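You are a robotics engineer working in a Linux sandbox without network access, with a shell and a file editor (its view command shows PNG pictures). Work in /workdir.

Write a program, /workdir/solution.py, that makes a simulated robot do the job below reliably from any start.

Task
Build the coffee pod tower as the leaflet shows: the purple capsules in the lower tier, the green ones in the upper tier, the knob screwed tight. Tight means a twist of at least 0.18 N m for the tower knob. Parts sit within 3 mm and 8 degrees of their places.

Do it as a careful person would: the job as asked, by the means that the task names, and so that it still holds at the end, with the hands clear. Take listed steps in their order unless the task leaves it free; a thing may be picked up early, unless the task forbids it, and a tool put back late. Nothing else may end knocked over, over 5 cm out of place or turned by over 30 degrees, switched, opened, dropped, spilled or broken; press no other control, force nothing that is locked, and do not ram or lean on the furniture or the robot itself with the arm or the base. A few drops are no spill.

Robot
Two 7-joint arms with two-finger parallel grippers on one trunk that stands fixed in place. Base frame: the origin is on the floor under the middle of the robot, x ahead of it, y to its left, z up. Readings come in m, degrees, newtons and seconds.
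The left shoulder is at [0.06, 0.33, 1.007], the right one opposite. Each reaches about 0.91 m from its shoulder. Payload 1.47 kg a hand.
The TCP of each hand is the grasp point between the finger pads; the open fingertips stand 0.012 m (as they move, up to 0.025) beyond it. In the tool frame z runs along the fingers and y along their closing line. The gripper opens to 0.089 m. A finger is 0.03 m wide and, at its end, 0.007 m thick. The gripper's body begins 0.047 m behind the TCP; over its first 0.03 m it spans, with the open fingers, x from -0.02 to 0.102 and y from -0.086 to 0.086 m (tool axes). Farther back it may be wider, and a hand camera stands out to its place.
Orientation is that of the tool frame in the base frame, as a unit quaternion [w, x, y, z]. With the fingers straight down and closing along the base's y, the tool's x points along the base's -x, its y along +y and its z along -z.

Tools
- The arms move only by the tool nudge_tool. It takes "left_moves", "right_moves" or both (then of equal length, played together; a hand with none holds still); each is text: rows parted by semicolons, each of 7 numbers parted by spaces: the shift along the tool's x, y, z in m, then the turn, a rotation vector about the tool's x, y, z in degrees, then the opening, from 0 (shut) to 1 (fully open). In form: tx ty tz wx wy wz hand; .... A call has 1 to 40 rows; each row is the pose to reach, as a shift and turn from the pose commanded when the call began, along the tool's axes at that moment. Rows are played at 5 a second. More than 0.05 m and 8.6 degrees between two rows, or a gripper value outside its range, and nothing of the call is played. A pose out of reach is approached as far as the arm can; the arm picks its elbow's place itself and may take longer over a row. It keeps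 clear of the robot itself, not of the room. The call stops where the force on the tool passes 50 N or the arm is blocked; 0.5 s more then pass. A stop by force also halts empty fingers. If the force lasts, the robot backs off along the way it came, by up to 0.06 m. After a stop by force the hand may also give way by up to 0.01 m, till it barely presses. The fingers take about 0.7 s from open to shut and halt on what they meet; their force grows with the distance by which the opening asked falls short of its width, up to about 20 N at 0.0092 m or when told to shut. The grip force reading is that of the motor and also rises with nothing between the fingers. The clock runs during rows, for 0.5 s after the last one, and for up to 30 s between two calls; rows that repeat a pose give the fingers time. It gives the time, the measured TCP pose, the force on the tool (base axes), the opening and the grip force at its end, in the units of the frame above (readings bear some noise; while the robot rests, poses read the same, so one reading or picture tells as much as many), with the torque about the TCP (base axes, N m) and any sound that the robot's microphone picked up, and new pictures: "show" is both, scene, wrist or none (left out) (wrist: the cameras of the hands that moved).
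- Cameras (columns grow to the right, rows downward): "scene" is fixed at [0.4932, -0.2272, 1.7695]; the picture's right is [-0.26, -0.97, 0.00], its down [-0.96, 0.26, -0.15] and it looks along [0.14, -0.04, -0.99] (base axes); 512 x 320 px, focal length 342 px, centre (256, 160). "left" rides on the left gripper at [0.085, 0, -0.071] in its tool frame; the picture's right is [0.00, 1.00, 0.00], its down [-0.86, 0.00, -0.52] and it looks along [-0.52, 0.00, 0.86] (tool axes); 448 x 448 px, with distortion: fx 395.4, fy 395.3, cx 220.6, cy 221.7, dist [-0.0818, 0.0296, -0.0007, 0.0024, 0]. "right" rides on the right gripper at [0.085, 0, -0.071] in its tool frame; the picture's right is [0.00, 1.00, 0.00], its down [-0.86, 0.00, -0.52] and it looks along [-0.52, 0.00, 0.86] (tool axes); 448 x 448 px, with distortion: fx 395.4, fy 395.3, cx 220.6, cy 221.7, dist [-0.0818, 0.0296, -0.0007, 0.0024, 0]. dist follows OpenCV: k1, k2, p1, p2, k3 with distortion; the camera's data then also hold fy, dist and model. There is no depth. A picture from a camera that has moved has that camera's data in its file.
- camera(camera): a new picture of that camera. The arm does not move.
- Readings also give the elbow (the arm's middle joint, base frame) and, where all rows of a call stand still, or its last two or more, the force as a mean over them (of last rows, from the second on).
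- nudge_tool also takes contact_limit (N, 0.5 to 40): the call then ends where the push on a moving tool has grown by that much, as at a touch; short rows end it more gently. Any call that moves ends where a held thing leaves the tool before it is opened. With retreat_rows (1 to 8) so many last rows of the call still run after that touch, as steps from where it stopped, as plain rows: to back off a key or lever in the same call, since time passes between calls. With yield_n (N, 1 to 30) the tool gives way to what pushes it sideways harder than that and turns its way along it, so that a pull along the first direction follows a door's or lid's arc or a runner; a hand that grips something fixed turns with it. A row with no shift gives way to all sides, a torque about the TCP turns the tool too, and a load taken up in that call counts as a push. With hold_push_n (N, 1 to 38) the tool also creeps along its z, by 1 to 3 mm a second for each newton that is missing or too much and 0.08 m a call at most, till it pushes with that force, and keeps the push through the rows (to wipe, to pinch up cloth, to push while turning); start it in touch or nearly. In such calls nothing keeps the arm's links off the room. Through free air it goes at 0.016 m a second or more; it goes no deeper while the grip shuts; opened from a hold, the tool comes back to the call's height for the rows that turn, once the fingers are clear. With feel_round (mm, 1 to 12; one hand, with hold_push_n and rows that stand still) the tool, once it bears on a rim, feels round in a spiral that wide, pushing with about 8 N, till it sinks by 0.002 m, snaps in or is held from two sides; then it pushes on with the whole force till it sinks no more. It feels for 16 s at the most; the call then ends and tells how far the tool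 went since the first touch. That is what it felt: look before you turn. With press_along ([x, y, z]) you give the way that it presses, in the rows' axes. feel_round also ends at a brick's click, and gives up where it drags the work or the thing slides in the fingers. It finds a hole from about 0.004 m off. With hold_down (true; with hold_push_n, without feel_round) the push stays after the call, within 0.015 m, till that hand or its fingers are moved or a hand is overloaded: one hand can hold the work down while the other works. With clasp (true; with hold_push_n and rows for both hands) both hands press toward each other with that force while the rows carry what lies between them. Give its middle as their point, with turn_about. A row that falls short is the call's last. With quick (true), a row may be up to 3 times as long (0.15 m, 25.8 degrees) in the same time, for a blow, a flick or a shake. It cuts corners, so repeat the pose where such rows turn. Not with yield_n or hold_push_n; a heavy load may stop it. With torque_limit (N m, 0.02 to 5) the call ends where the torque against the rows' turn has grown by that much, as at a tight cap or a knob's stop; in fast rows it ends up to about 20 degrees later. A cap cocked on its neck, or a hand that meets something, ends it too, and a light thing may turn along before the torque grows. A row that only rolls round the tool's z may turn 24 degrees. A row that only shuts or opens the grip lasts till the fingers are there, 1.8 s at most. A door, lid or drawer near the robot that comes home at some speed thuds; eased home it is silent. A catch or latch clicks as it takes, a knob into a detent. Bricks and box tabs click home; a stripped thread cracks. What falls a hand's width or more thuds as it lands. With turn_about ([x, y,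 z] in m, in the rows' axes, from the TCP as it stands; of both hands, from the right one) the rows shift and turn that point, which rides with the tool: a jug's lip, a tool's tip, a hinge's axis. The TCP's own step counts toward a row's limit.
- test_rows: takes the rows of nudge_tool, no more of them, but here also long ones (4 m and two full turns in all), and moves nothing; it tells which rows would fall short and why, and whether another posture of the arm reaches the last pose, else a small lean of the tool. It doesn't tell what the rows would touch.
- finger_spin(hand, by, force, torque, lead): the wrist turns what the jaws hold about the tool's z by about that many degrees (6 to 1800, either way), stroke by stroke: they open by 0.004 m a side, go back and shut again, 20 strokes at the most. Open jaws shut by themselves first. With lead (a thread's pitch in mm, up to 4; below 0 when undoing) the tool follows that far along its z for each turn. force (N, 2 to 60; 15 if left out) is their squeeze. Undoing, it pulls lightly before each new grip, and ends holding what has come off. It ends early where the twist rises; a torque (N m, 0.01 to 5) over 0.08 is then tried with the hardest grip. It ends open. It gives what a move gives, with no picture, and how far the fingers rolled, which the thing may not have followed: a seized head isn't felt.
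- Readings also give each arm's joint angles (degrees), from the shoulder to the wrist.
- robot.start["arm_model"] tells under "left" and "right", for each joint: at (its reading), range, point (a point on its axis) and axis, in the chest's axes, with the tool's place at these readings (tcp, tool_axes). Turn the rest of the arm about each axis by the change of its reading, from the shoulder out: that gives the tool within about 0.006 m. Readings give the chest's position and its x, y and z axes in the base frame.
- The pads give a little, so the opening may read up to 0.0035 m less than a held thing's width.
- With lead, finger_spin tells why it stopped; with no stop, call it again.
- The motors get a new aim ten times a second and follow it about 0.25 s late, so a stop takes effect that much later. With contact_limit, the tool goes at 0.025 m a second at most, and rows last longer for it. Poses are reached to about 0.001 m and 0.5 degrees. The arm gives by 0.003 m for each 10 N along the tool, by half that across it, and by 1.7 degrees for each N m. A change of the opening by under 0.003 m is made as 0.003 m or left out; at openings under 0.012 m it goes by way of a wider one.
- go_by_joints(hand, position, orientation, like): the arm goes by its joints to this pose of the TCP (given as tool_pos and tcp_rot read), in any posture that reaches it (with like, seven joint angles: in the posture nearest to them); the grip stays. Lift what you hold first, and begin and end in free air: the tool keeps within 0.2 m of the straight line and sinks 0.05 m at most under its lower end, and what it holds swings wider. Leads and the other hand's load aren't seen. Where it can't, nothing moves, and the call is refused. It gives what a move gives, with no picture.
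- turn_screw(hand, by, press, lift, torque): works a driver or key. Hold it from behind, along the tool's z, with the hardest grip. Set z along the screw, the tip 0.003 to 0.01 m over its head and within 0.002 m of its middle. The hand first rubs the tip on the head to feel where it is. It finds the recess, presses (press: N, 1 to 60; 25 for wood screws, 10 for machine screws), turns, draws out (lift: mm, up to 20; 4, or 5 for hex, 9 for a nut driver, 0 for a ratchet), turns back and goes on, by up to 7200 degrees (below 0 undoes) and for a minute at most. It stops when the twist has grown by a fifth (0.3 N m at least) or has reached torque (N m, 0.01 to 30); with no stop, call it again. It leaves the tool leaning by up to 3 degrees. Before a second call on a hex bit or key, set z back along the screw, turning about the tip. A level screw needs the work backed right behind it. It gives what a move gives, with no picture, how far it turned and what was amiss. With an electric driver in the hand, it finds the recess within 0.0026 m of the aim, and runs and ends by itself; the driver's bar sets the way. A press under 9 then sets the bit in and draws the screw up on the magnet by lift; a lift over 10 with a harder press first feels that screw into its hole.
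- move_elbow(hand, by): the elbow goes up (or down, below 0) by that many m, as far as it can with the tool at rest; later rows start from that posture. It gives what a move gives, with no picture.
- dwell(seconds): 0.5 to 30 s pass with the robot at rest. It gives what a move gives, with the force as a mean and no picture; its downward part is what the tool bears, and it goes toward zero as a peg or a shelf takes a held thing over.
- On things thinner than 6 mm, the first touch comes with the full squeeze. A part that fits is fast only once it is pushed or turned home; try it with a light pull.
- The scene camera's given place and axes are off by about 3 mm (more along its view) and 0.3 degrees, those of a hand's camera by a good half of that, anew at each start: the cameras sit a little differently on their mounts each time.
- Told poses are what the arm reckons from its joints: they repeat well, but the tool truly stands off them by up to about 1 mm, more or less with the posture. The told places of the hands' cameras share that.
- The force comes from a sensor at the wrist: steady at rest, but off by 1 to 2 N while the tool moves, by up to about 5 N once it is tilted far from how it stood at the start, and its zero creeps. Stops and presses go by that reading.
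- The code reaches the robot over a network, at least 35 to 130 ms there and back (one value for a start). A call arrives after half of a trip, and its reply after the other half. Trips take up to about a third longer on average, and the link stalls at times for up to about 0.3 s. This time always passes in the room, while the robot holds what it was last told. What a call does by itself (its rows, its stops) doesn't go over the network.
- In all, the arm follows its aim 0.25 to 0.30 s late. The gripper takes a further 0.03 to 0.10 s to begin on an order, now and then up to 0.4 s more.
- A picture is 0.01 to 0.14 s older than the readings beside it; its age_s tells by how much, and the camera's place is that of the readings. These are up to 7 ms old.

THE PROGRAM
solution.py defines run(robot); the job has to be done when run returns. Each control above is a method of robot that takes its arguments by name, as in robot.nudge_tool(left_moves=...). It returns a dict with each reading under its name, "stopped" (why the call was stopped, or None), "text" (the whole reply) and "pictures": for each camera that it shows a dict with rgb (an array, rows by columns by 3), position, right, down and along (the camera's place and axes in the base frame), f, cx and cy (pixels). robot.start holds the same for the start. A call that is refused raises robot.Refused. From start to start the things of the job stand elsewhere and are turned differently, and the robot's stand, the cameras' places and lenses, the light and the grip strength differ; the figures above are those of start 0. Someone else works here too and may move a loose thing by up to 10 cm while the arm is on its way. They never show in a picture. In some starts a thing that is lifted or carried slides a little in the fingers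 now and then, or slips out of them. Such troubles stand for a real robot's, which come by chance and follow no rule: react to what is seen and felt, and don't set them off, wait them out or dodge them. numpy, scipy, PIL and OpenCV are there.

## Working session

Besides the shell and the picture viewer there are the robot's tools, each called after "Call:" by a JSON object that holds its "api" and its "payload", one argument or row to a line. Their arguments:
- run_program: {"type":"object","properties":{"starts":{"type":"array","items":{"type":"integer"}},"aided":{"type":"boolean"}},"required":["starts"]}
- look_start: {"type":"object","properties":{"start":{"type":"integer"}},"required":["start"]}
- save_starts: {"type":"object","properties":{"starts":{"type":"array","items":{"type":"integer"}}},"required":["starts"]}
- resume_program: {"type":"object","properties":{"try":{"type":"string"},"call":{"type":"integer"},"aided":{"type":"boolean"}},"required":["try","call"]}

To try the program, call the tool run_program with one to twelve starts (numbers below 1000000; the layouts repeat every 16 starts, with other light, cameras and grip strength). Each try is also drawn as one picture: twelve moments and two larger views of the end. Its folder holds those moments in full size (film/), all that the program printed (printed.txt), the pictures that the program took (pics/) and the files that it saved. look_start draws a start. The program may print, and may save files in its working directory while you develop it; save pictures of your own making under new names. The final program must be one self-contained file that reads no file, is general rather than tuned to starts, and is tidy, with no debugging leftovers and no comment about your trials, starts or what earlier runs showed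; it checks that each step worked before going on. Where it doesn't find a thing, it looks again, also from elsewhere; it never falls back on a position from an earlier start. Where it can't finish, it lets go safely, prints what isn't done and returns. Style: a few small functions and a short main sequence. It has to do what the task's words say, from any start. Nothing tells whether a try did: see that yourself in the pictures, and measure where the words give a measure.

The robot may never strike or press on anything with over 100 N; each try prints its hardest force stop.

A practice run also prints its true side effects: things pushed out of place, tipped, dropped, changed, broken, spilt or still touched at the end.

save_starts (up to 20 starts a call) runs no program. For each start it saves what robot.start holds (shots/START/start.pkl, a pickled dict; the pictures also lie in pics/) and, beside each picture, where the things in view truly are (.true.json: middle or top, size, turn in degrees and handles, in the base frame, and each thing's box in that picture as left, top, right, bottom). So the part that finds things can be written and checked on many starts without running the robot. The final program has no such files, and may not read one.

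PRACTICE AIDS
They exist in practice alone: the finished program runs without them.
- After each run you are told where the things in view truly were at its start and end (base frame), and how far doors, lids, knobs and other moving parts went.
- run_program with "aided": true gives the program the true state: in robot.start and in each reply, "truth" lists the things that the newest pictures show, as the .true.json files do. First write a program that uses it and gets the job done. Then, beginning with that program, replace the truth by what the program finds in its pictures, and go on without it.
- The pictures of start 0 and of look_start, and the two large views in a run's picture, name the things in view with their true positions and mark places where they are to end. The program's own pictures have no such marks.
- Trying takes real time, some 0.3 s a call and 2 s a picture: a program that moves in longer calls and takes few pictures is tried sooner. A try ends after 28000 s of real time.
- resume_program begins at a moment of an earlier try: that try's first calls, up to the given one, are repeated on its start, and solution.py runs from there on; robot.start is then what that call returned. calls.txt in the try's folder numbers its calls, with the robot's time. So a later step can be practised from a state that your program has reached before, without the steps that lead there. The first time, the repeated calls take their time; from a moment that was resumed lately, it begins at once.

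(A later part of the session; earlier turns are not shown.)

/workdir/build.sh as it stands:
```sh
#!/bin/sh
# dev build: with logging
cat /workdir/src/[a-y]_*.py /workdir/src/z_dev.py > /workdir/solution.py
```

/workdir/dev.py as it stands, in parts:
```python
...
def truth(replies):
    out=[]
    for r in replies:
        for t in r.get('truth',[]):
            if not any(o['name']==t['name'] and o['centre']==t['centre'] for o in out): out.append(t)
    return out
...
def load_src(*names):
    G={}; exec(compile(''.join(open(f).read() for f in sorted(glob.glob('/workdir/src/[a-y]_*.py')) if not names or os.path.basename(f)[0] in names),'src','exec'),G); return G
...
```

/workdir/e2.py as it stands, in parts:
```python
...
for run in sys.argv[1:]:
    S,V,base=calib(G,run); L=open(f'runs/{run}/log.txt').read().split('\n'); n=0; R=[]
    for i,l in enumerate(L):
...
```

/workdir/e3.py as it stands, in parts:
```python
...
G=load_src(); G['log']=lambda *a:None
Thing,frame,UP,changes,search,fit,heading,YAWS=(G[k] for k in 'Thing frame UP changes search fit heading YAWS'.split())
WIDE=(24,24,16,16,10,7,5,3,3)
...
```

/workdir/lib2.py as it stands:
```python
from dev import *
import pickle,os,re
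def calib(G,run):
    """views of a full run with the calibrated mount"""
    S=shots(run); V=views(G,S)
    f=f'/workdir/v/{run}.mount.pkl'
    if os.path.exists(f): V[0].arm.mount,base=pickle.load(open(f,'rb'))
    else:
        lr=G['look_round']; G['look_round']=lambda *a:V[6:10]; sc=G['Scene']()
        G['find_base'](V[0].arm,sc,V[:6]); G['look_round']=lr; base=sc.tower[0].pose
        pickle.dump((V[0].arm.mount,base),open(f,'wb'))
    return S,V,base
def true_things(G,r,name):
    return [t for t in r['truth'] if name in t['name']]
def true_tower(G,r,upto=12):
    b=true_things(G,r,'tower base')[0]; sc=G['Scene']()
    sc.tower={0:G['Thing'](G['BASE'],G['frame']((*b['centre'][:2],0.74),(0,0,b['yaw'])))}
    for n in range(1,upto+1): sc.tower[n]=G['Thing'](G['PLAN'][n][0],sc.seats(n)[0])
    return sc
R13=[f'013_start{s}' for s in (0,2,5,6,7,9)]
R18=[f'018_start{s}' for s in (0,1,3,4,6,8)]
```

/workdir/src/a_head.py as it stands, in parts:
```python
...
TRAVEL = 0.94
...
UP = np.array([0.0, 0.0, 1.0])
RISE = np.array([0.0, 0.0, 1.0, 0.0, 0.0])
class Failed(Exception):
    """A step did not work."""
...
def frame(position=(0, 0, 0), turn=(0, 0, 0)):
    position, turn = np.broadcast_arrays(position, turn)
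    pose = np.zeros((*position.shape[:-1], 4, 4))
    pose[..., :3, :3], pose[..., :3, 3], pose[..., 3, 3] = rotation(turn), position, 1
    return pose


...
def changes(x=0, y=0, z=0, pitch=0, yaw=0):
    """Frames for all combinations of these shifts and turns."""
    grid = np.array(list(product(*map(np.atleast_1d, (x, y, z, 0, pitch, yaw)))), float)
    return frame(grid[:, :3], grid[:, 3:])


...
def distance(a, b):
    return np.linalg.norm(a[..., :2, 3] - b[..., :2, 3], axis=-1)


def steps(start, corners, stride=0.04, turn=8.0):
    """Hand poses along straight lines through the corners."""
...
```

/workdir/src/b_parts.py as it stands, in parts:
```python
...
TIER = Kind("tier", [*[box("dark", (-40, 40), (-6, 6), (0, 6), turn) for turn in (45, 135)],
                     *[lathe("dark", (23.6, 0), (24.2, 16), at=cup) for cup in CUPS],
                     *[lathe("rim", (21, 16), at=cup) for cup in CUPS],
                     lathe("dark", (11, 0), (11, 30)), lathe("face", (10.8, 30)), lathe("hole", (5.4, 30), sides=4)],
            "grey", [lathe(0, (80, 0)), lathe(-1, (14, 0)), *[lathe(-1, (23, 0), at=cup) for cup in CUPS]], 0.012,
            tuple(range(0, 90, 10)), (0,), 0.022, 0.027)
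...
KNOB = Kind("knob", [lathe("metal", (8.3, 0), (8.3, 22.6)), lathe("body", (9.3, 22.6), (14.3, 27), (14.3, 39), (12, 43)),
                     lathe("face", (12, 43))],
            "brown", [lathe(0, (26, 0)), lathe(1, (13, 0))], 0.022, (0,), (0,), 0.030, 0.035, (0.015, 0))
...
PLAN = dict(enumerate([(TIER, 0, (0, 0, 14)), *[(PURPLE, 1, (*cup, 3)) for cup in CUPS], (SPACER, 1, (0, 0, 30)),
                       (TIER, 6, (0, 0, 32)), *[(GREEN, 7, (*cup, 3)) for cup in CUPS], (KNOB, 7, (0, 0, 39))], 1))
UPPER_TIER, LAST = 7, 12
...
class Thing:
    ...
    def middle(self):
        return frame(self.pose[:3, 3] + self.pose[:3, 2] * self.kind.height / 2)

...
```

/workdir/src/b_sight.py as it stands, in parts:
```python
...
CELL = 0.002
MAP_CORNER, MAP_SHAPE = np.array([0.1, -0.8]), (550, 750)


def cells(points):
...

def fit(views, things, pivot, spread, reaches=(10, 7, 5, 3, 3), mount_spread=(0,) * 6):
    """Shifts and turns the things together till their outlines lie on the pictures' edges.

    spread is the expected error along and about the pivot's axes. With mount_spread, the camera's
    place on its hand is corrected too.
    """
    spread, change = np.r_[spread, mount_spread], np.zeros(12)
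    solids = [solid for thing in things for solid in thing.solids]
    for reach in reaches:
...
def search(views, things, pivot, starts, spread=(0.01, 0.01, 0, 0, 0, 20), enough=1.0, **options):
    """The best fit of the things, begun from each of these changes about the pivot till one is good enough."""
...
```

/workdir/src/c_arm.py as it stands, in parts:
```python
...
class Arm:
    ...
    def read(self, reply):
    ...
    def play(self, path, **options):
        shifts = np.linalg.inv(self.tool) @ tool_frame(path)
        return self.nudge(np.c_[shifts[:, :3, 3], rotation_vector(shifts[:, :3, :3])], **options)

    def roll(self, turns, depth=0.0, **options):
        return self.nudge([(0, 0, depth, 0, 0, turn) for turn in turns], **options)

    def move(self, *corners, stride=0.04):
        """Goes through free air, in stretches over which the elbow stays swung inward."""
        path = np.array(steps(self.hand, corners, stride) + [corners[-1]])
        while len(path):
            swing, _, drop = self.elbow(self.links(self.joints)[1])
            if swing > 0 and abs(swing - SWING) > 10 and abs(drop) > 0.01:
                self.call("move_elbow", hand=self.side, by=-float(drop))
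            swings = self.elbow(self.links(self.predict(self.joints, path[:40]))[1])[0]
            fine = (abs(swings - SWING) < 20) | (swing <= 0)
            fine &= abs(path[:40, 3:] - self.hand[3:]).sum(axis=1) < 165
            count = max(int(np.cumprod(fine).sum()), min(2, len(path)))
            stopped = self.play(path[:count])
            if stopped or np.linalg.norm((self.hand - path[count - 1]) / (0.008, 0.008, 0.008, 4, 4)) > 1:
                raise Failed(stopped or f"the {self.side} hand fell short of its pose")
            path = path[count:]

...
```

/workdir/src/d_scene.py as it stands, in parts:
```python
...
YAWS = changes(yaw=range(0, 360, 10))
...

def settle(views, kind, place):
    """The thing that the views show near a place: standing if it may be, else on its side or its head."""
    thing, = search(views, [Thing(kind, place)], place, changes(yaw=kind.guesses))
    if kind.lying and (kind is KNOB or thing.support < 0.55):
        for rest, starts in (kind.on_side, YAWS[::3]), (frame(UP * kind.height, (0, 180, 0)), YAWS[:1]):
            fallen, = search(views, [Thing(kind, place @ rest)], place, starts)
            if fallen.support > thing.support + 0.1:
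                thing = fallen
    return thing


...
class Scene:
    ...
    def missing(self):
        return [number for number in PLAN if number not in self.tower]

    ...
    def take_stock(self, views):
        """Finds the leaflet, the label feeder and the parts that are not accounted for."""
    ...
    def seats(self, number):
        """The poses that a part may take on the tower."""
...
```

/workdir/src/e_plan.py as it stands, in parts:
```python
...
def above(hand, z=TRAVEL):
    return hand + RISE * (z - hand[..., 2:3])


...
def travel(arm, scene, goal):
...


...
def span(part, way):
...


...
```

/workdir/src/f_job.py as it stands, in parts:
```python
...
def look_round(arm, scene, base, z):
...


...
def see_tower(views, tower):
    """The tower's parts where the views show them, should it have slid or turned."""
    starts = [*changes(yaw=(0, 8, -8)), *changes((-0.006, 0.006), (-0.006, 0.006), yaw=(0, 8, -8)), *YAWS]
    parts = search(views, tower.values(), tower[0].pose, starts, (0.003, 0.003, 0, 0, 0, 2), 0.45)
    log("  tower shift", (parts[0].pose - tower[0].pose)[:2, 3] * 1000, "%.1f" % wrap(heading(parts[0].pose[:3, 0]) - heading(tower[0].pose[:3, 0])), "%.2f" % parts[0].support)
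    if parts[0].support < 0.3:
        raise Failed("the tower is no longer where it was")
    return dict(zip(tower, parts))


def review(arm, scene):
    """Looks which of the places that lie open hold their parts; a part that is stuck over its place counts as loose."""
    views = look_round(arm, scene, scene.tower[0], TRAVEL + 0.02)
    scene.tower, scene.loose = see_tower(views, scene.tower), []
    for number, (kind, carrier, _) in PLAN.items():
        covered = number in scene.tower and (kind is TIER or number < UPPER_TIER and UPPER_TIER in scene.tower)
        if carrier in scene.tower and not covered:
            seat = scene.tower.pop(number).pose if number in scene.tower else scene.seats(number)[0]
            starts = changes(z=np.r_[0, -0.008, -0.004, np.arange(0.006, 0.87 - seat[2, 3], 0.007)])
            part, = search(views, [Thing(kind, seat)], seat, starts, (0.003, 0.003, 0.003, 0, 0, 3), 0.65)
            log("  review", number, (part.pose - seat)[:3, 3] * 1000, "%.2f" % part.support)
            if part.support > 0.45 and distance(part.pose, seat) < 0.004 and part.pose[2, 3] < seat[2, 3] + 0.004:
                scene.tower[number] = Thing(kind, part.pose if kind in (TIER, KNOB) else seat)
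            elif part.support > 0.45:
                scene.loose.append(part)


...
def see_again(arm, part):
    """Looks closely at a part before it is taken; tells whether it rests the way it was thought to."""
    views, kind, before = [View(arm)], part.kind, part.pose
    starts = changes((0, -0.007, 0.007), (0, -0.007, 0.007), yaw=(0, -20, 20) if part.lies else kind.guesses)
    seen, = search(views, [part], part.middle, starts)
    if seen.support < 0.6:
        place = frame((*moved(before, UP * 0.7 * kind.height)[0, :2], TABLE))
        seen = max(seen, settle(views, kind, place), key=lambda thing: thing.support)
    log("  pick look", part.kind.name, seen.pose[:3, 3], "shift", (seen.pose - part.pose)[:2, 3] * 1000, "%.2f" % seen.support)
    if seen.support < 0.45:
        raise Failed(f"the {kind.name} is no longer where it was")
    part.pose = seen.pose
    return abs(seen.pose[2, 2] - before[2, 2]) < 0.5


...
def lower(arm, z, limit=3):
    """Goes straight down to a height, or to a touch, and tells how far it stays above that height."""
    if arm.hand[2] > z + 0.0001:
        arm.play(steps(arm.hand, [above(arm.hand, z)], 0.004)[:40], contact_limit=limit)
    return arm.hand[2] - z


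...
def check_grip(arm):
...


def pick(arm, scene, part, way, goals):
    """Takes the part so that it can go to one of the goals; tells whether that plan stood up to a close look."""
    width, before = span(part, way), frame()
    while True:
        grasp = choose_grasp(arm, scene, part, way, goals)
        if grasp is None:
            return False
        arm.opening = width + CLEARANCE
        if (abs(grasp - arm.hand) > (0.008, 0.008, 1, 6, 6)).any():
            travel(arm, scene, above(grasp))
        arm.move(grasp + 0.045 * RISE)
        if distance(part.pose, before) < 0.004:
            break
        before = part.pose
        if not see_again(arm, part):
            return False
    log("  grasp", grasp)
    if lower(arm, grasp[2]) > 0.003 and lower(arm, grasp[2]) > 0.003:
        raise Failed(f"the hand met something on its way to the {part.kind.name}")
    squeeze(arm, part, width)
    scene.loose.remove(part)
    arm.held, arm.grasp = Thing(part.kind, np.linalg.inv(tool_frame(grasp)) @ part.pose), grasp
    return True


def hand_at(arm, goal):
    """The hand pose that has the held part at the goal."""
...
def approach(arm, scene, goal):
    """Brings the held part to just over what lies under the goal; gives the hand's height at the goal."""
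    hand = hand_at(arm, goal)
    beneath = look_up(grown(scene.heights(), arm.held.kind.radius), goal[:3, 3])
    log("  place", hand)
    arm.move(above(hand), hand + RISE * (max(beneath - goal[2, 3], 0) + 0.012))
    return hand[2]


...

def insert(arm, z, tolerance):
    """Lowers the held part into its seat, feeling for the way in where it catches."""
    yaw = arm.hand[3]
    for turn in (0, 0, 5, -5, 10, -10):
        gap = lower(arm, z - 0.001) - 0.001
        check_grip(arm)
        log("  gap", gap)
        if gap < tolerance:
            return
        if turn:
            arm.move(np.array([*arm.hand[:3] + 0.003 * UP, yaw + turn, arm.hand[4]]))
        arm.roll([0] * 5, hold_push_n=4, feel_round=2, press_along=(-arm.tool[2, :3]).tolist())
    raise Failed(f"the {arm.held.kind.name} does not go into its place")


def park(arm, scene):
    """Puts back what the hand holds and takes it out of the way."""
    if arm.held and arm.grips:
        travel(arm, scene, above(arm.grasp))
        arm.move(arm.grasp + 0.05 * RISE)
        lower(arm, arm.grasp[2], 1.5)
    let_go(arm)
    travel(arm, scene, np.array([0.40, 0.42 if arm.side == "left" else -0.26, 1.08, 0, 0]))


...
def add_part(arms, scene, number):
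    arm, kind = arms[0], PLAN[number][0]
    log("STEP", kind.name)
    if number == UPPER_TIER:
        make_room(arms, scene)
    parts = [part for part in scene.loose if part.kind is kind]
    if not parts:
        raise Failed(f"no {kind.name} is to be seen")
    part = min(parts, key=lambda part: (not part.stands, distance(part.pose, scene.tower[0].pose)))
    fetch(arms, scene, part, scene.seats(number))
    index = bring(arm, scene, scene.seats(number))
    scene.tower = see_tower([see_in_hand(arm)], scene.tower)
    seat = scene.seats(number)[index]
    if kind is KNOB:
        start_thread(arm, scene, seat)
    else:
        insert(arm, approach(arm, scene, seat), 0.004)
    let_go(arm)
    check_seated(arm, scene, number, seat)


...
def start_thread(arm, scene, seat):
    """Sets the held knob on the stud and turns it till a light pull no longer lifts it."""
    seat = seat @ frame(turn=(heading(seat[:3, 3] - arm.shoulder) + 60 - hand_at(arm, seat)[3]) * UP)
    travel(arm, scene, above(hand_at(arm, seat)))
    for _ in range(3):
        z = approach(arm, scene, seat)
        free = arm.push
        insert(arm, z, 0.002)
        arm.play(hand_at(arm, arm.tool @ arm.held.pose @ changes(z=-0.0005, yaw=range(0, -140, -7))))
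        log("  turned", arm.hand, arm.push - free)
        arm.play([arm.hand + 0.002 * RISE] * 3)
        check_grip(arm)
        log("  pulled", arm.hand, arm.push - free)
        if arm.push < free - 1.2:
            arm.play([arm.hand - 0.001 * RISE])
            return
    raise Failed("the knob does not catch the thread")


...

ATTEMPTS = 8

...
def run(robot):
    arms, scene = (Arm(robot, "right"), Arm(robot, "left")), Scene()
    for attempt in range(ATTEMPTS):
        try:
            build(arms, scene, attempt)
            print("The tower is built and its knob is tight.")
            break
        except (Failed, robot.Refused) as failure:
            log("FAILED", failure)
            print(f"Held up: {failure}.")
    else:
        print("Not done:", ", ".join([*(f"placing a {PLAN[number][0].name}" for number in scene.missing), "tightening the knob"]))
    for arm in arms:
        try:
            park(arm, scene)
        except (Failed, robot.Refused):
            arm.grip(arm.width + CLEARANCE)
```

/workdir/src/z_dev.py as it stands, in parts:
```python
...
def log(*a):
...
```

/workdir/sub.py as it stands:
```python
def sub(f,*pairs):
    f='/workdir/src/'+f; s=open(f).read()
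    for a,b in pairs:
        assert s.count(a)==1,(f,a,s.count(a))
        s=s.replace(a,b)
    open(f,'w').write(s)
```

View /workdir/v/a.png

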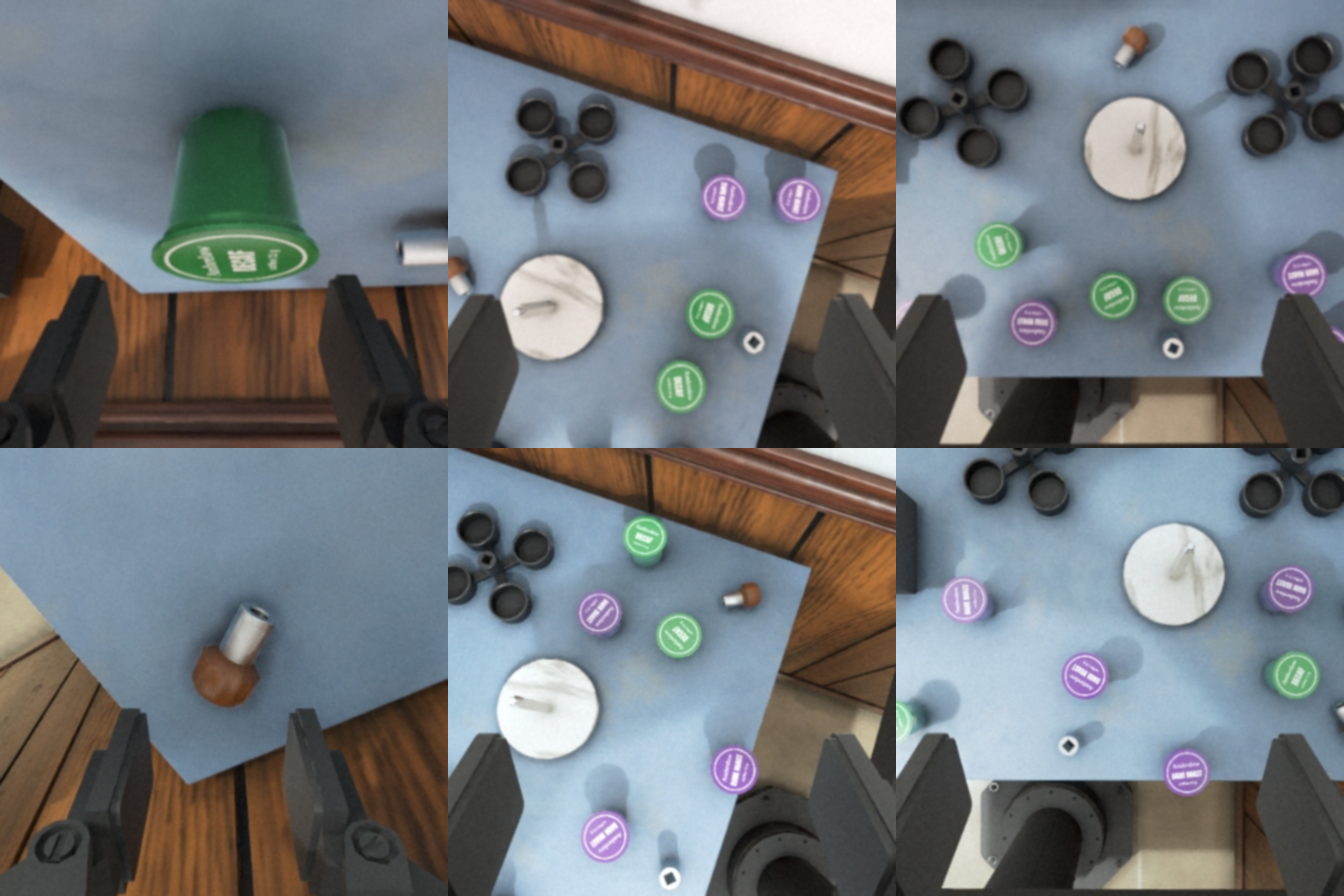

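```bash
cd /workdir && cp -r src src_025 && cat > ed1.py <<'E'
from sub import sub
sub('b_parts.py',('(KNOB, 7, (0, 0, 39))','(KNOB, 7, (0, 0, 38))'))
sub('b_sight.py',('''MAP_CORNER, MAP_SHAPE = np.array([0.1, -0.8]), (550, 750)
''','''MAP_CORNER, MAP_SHAPE = np.array([0.1, -0.8]), (550, 750)
NEAR, FAR = (10, 7, 5, 3, 3), (24, 24, 16, 16, 10, 7, 5, 3, 3)  # how many pixels off a fit looks for edges, round by round
'''),('reaches=(10, 7, 5, 3, 3), mount','reaches=NEAR, mount'))
sub('c_arm.py',('def move(self, *corners, stride=0.04):','def move(self, *corners, stride=0.04, **options):'),
 ('stopped = self.play(path[:count])','stopped = self.play(path[:count], **options)'))
sub('d_scene.py',('def settle(views, kind, place):','def settle(views, kind, place, reaches=NEAR):'),
 ('place, changes(yaw=kind.guesses))','place, changes(yaw=kind.guesses), reaches=reaches)'),
 ('place @ rest)], place, starts)','place @ rest)], place, starts, reaches=FAR)'))
sub('f_job.py',
('''    starts = [*changes(yaw=(0, 8, -8)), *changes((-0.006, 0.006), (-0.006, 0.006), yaw=(0, 8, -8)), *YAWS]
    parts = search(views, tower.values(), tower[0].pose, starts, (0.003, 0.003, 0, 0, 0, 2), 0.45)
''','''    starts = changes((0, -0.016, 0.016), (0, -0.016, 0.016), yaw=(0, 18, -18, 36, -36))
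    parts = search(views, tower.values(), tower[0].pose, starts, (0.005, 0.005, 0, 0, 0, 2), 0.45, reaches=FAR)
'''),
('''    if parts[0].support < 0.3:
''','''    if parts[0].support < 0.33:
'''),
('''    """Looks which of the places that lie open hold their parts; a part that is stuck over its place counts as loose."""
    views = look_round(arm, scene, scene.tower[0], TRAVEL + 0.02)
    scene.tower, scene.loose = see_tower(views, scene.tower), []
    for number, (kind, carrier, _) in PLAN.items():
        covered = number in scene.tower and (kind is TIER or number < UPPER_TIER and UPPER_TIER in scene.tower)
        if carrier in scene.tower and not covered:
            seat = scene.tower.pop(number).pose if number in scene.tower else scene.seats(number)[0]
            starts = changes(z=np.r_[0, -0.008, -0.004, np.arange(0.006, 0.87 - seat[2, 3], 0.007)])
            part, = search(views, [Thing(kind, seat)], seat, starts, (0.003, 0.003, 0.003, 0, 0, 3), 0.65)
            log("  review", number, (part.pose - seat)[:3, 3] * 1000, "%.2f" % part.support)
            if part.support > 0.45 and distance(part.pose, seat) < 0.004 and part.pose[2, 3] < seat[2, 3] + 0.004:
                scene.tower[number] = Thing(kind, part.pose if kind in (TIER, KNOB) else seat)
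            elif part.support > 0.45:
                scene.loose.append(part)
''','''    """Looks whether the parts on the top tier, and the next part, sit in their places; one stuck above counts as loose."""
    views = look_round(arm, scene, scene.tower[0], TRAVEL + 0.02)
    scene.tower, scene.loose = see_tower(views, scene.tower), []
    top = UPPER_TIER if UPPER_TIER in scene.tower else 1
    for number in [number for number in scene.tower if number > top] + scene.missing[:1]:
        kind, seat = PLAN[number][0], scene.seats(number)[0]
        starts = changes(z=np.r_[0, -0.007, -0.004, np.arange(0.006, 0.87 - seat[2, 3], 0.007)])
        part, = search(views, [Thing(kind, seat)], seat, starts, (0.003, 0.003, 0.003, 0, 0, 3), 0.65)
        log("  review", number, (part.pose - seat)[:3, 3] * 1000, "%.2f" % part.support)
        scene.tower.pop(number, None)
        if part.support > 0.55 and distance(part.pose, seat) < 0.004 and part.pose[2, 3] < seat[2, 3] + 0.004:
            scene.tower[number] = Thing(kind, part.pose if kind is KNOB else seat)
        elif part.support > 0.55:
            scene.loose.append(part)
'''),
('''    starts = changes((0, -0.007, 0.007), (0, -0.007, 0.007), yaw=(0, -20, 20) if part.lies else kind.guesses)
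    seen, = search(views, [part], part.middle, starts)
''','''    starts = changes((0, -0.01, 0.01), (0, -0.01, 0.01), yaw=(0, -20, 20) if part.lies else kind.guesses)
    seen, = search(views, [part], part.middle, starts, enough=0.8, reaches=FAR)
'''),
('settle(views, kind, place), key=lambda thing: thing.support)\n    log("  pick','settle(views, kind, place, FAR), key=lambda thing: thing.support)\n    log("  pick'),
('arm.play(steps(arm.hand, [above(arm.hand, z)], 0.004)[:40], contact_limit=limit)',
 'arm.play(steps(arm.hand, [above(arm.hand, z)], max(0.004, (arm.hand[2] - z) / 39)), contact_limit=limit)'),
('''    width, before = span(part, way), frame()
    while True:
''','''    width, before = span(part, way), frame()
    for _ in range(6):
'''),
('grasp + 0.045 * RISE','grasp + 0.05 * RISE'),
('''        if not see_again(arm, part):
            return False
''','''        if not see_again(arm, part):
            return False
    else:
        raise Failed(f"the {part.kind.name} cannot be made out")
'''),
('''    arm.move(above(hand), hand + RISE * (max(beneath - goal[2, 3], 0) + 0.012))
''','''    arm.move(above(hand))
    arm.move(hand + RISE * (max(beneath - goal[2, 3], 0) + 0.012), stride=0.005, contact_limit=5)
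'''),
('''def insert(arm, z, tolerance):
    """Lowers the held part into its seat, feeling for the way in where it catches."""
    yaw = arm.hand[3]
    for turn in (0, 0, 5, -5, 10, -10):
        gap = lower(arm, z - 0.001) - 0.001
        check_grip(arm)
        log("  gap", gap)
        if gap < tolerance:
            return
        if turn:
            arm.move(np.array([*arm.hand[:3] + 0.003 * UP, yaw + turn, arm.hand[4]]))
        arm.roll([0] * 5, hold_push_n=4, feel_round=2, press_along=(-arm.tool[2, :3]).tolist())
    raise Failed(f"the {arm.held.kind.name} does not go into its place")
''','''def insert(arm, z, tolerance, turns):
    """Lowers the held part into its seat, feeling for the way in at these turns; tells whether it got there."""
    yaw, gap = arm.hand[3], lower(arm, z - 0.001)
    for turn in turns:
        log("  gap", gap - 0.001)
        if gap < tolerance or not arm.grips:
            break
        if turn:
            arm.move(np.array([*arm.hand[:3] + 0.003 * UP, yaw + turn, arm.hand[4]]))
        arm.roll([0] * 5, hold_push_n=4, feel_round=2, press_along=(-arm.tool[2, :3]).tolist())
        gap = lower(arm, z - 0.001)
    check_grip(arm)
    return -0.005 < gap < tolerance
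'''),
('''        travel(arm, scene, above(arm.grasp))
        arm.move(arm.grasp + 0.05 * RISE)
        lower(arm, arm.grasp[2], 1.5)
''','''        travel(arm, scene, above(arm.grasp))
        lower(arm, arm.grasp[2], 4)
'''),
('''    else:
        insert(arm, approach(arm, scene, seat), 0.004)
''','''    elif not insert(arm, approach(arm, scene, seat), 0.010, (0, 0, 5, -5)):
        raise Failed(f"the {kind.name} does not go into its place")
'''),
('''    for _ in range(3):
        z = approach(arm, scene, seat)
        free = arm.push
        insert(arm, z, 0.002)
        arm.play(hand_at(arm, arm.tool @ arm.held.pose @ changes(z=-0.0005, yaw=range(0, -140, -7))))
        log("  turned", arm.hand, arm.push - free)
        arm.play([arm.hand + 0.002 * RISE] * 3)
        check_grip(arm)
        log("  pulled", arm.hand, arm.push - free)
        if arm.push < free - 1.2:
            arm.play([arm.hand - 0.001 * RISE])
            return
    raise Failed("the knob does not catch the thread")
''','''    for _ in range(2):
        z, free = approach(arm, scene, seat), arm.push
        insert(arm, z, 0.0025, (0,))
        arm.roll([0, 0, *range(12, 157, 12)], hold_push_n=3, yield_n=1)
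        log("  turned", arm.hand, arm.push - free)
        for _ in range(12):
            arm.roll([0, 0], -0.001)
            if arm.push < free - 2:
                log("  pulled", arm.hand, arm.push - free)
                return
        check_grip(arm)
    raise Failed("the knob does not catch the thread")
'''),
('ATTEMPTS = 8','ATTEMPTS = 10'),
('''        print("Not done:", ", ".join([*(f"placing a {PLAN[number][0].name}" for number in scene.missing), "tightening the knob"]))
''','''        print("Not done:", *(f"placing part {number} ({PLAN[number][0].name})," for number in scene.missing), "tightening the knob.")
'''),
)
E
python3 ed1.py && ./build.sh && cat > e4.py <<'E'
import sys,time
from lib2 import *
G=load_src(); G['log']=lambda *a:None
for run in sys.argv[1:]:
    S,V,base=calib(G,run); sc=G['Scene'](); sc.tower={0:G['Thing'](G['BASE'],base)}; t0=time.time(); sc.take_stock(V[:6]); T=truth(S[:6]); bad=[]
    for t in sc.loose:
        c=t.middle[:3,3]; o=min((o for o in T if t.kind.name.split()[0] in o['name']),key=lambda o:np.linalg.norm(np.array(o['centre'])-c))
        e=np.linalg.norm((np.array(o['centre'])-c)[:2])*1000; tilt=np.degrees(np.arccos(t.pose[2,2].clip(-1,1)))
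        if e>3.5 or abs(tilt-o['tilt'])>20: bad.append((t.kind.name,round(e,1),round(tilt),o['tilt'],round(t.support,2)))
    print(run,len(sc.loose),'%.0fs'%(time.time()-t0),'min %.2f'%min(t.support for t in sc.loose),bad,flush=True)
E
(OMP_NUM_THREADS=1 timeout 560 python3 e4.py 025_start{5,15,2,7,9,11} 018_start{0,1} > v/a.txt &  OMP_NUM_THREADS=1 timeout 560 python3 e4.py 025_start{12,14,10,13} 018_start{3,4,6,8} > v/b.txt; wait); cat v/a.txt v/b.txt
```

```text
025_start5 12 20s min 0.45 []
025_start15 12 17s min 0.50 []
025_start2 12 17s min 0.54 []
025_start7 12 22s min 0.46 [('purple capsule', np.float64(24.5), 180, 0, np.float64(0.65))]
025_start9 12 20s min 0.49 []
025_start11 12 16s min 0.67 []
018_start0 12 17s min 0.54 []
018_start1 12 17s min 0.57 [('purple capsule', np.float64(21.6), 180, 0, np.float64(0.78))]
025_start12 12 16s min 0.55 [('knob', np.float64(7.2), 0, 90, np.float64(0.65))]
025_start14 12 18s min 0.51 [('green capsule', np.float64(22.0), 180, 0, np.float64(0.75))]
025_start10 12 17s min 0.56 [('purple capsule', np.float64(22.9), 180, 0, np.float64(0.73)), ('spacer', np.float64(5.0), 0, 0, np.float64(0.62))]
025_start13 12 17s min 0.55 []
018_start3 12 15s min 0.58 []
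018_start4 12 24s min 0.51 []
018_start6 12 16s min 0.57 []
018_start8 12 20s min 0.44 [('green capsule', np.float64(15.4), 180, 0, np.float64(0.71))]
```

```bash
cd /workdir && python3 - <<'E'
from sub import sub
sub('d_scene.py',('place, starts, reaches=FAR)','place, starts, reaches=reaches)'))
E
./build.sh && cat > e5.py <<'E'
# low looks: new see_again from a perturbed belief, against truth
import sys,time,types
from lib2 import *
G=load_src(); G['log']=lambda *a:None
Thing,frame,UP=(G[k] for k in 'Thing frame UP'.split())
rng=np.random.default_rng(1)
for run in sys.argv[1:]:
    S,V,base=calib(G,run); L=open(f'runs/{run}/log.txt').read().split('\n'); R=[]; t0=time.time()
    for i,l in enumerate(L):
        if l.startswith('  pick look'):
            c=int(L[i-1].split()[0][1:]); k=[s['call'] for s in S].index(c); r,v=S[k],V[k]; w=l.split()[2]; kind=G[w.upper()]
            o=min((o for o in r['truth'] if w in o['name'] and 'leaf' not in o['name']),key=lambda o:np.linalg.norm(np.array(o['centre'])-v.tool[:3,3]))
            if o['tilt']>20: continue
            G['View']=lambda arm:v
            true=frame((*o['centre'][:2],0.74),UP*o['yaw']); part=Thing(kind,true@frame((*rng.normal(0,0.003,2),0),UP*rng.normal(0,4)))
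            try: ok=G['see_again'](None,part)
            except G['Failed']: ok='F'
            e=G['distance'](part.pose,true)*1000; dy=abs(G['wrap'](G['heading'](part.pose[:3,0])-o['yaw'],90)) if w in('tier','spacer') else 0
            R.append('%s%.1f'%(w[0],e)+('/%.0f'%dy if dy else '')+('' if ok is True else str(ok)))
    G=load_src(); G['log']=lambda *a:None; Thing=G['Thing']
    print(run,' '.join(R),'%.0fs'%(time.time()-t0),flush=True)
E
(OMP_NUM_THREADS=1 timeout 560 python3 e5.py 025_start{5,15,2,7,9} > v/a.txt &  OMP_NUM_THREADS=1 timeout 560 python3 e5.py 025_start{12,14,10,13,11} > v/b.txt; wait); cat v/a.txt v/b.txt
```

```text
025_start5 t0.8/0True p0.6True p1.3True p0.7True p1.4True s0.5/2True t1.3/0True g1.4True g1.5True g0.9True g2.0True g0.9True k0.6True 2s
025_start15 t0.9/1True p1.0True p0.8True p1.0True p0.7True s1.6/2True t1.8/0True g0.9True g1.3True g1.3True g0.2True k0.9True 2s
025_start2 t0.8/0True p0.9True p0.4True p0.8True p0.9True s0.4/2True t0.8/0True g0.3True g0.5True g0.1True g0.1True k0.8True 2s
025_start7 t0.5/0True p0.4True p1.1True p0.3True p0.4True s1.0/3True t1.5/0True g0.7True g0.8True g0.7True g0.1True k0.6True 2s
025_start9 t1.3/0True p0.5True p0.4True p0.2True p0.8True s1.4/5True t0.8/0True g0.5True g0.7True g1.0True g0.9True g0.5True k0.3True 2s
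025_start12 t2.0/0True p0.6True p1.2True p1.3True p0.7True s0.1/2True t0.3/1True g0.9True g0.8True g0.9True g0.8True k0.7True 2s
025_start14 t0.6/0True p0.4True p0.7True p0.9True p0.7True s0.4/0True t0.9/0True g0.4True g0.8True g0.7True g0.5True k0.6True 2s
025_start10 t1.5/0True p1.5True p0.9True p1.6True p2.2True s0.8/0True s0.5/1True t1.0/0True g0.4True g0.8True g1.9True g0.9True k0.5True 3s
025_start13 t1.6/0True p1.1True p0.7True p1.4True p1.3True p1.5True p1.5True t1.4/0True 2s
025_start11 t1.1/0True p1.4True p1.4True p0.9True p1.0True p2.3True t1.5/0True 2s
```

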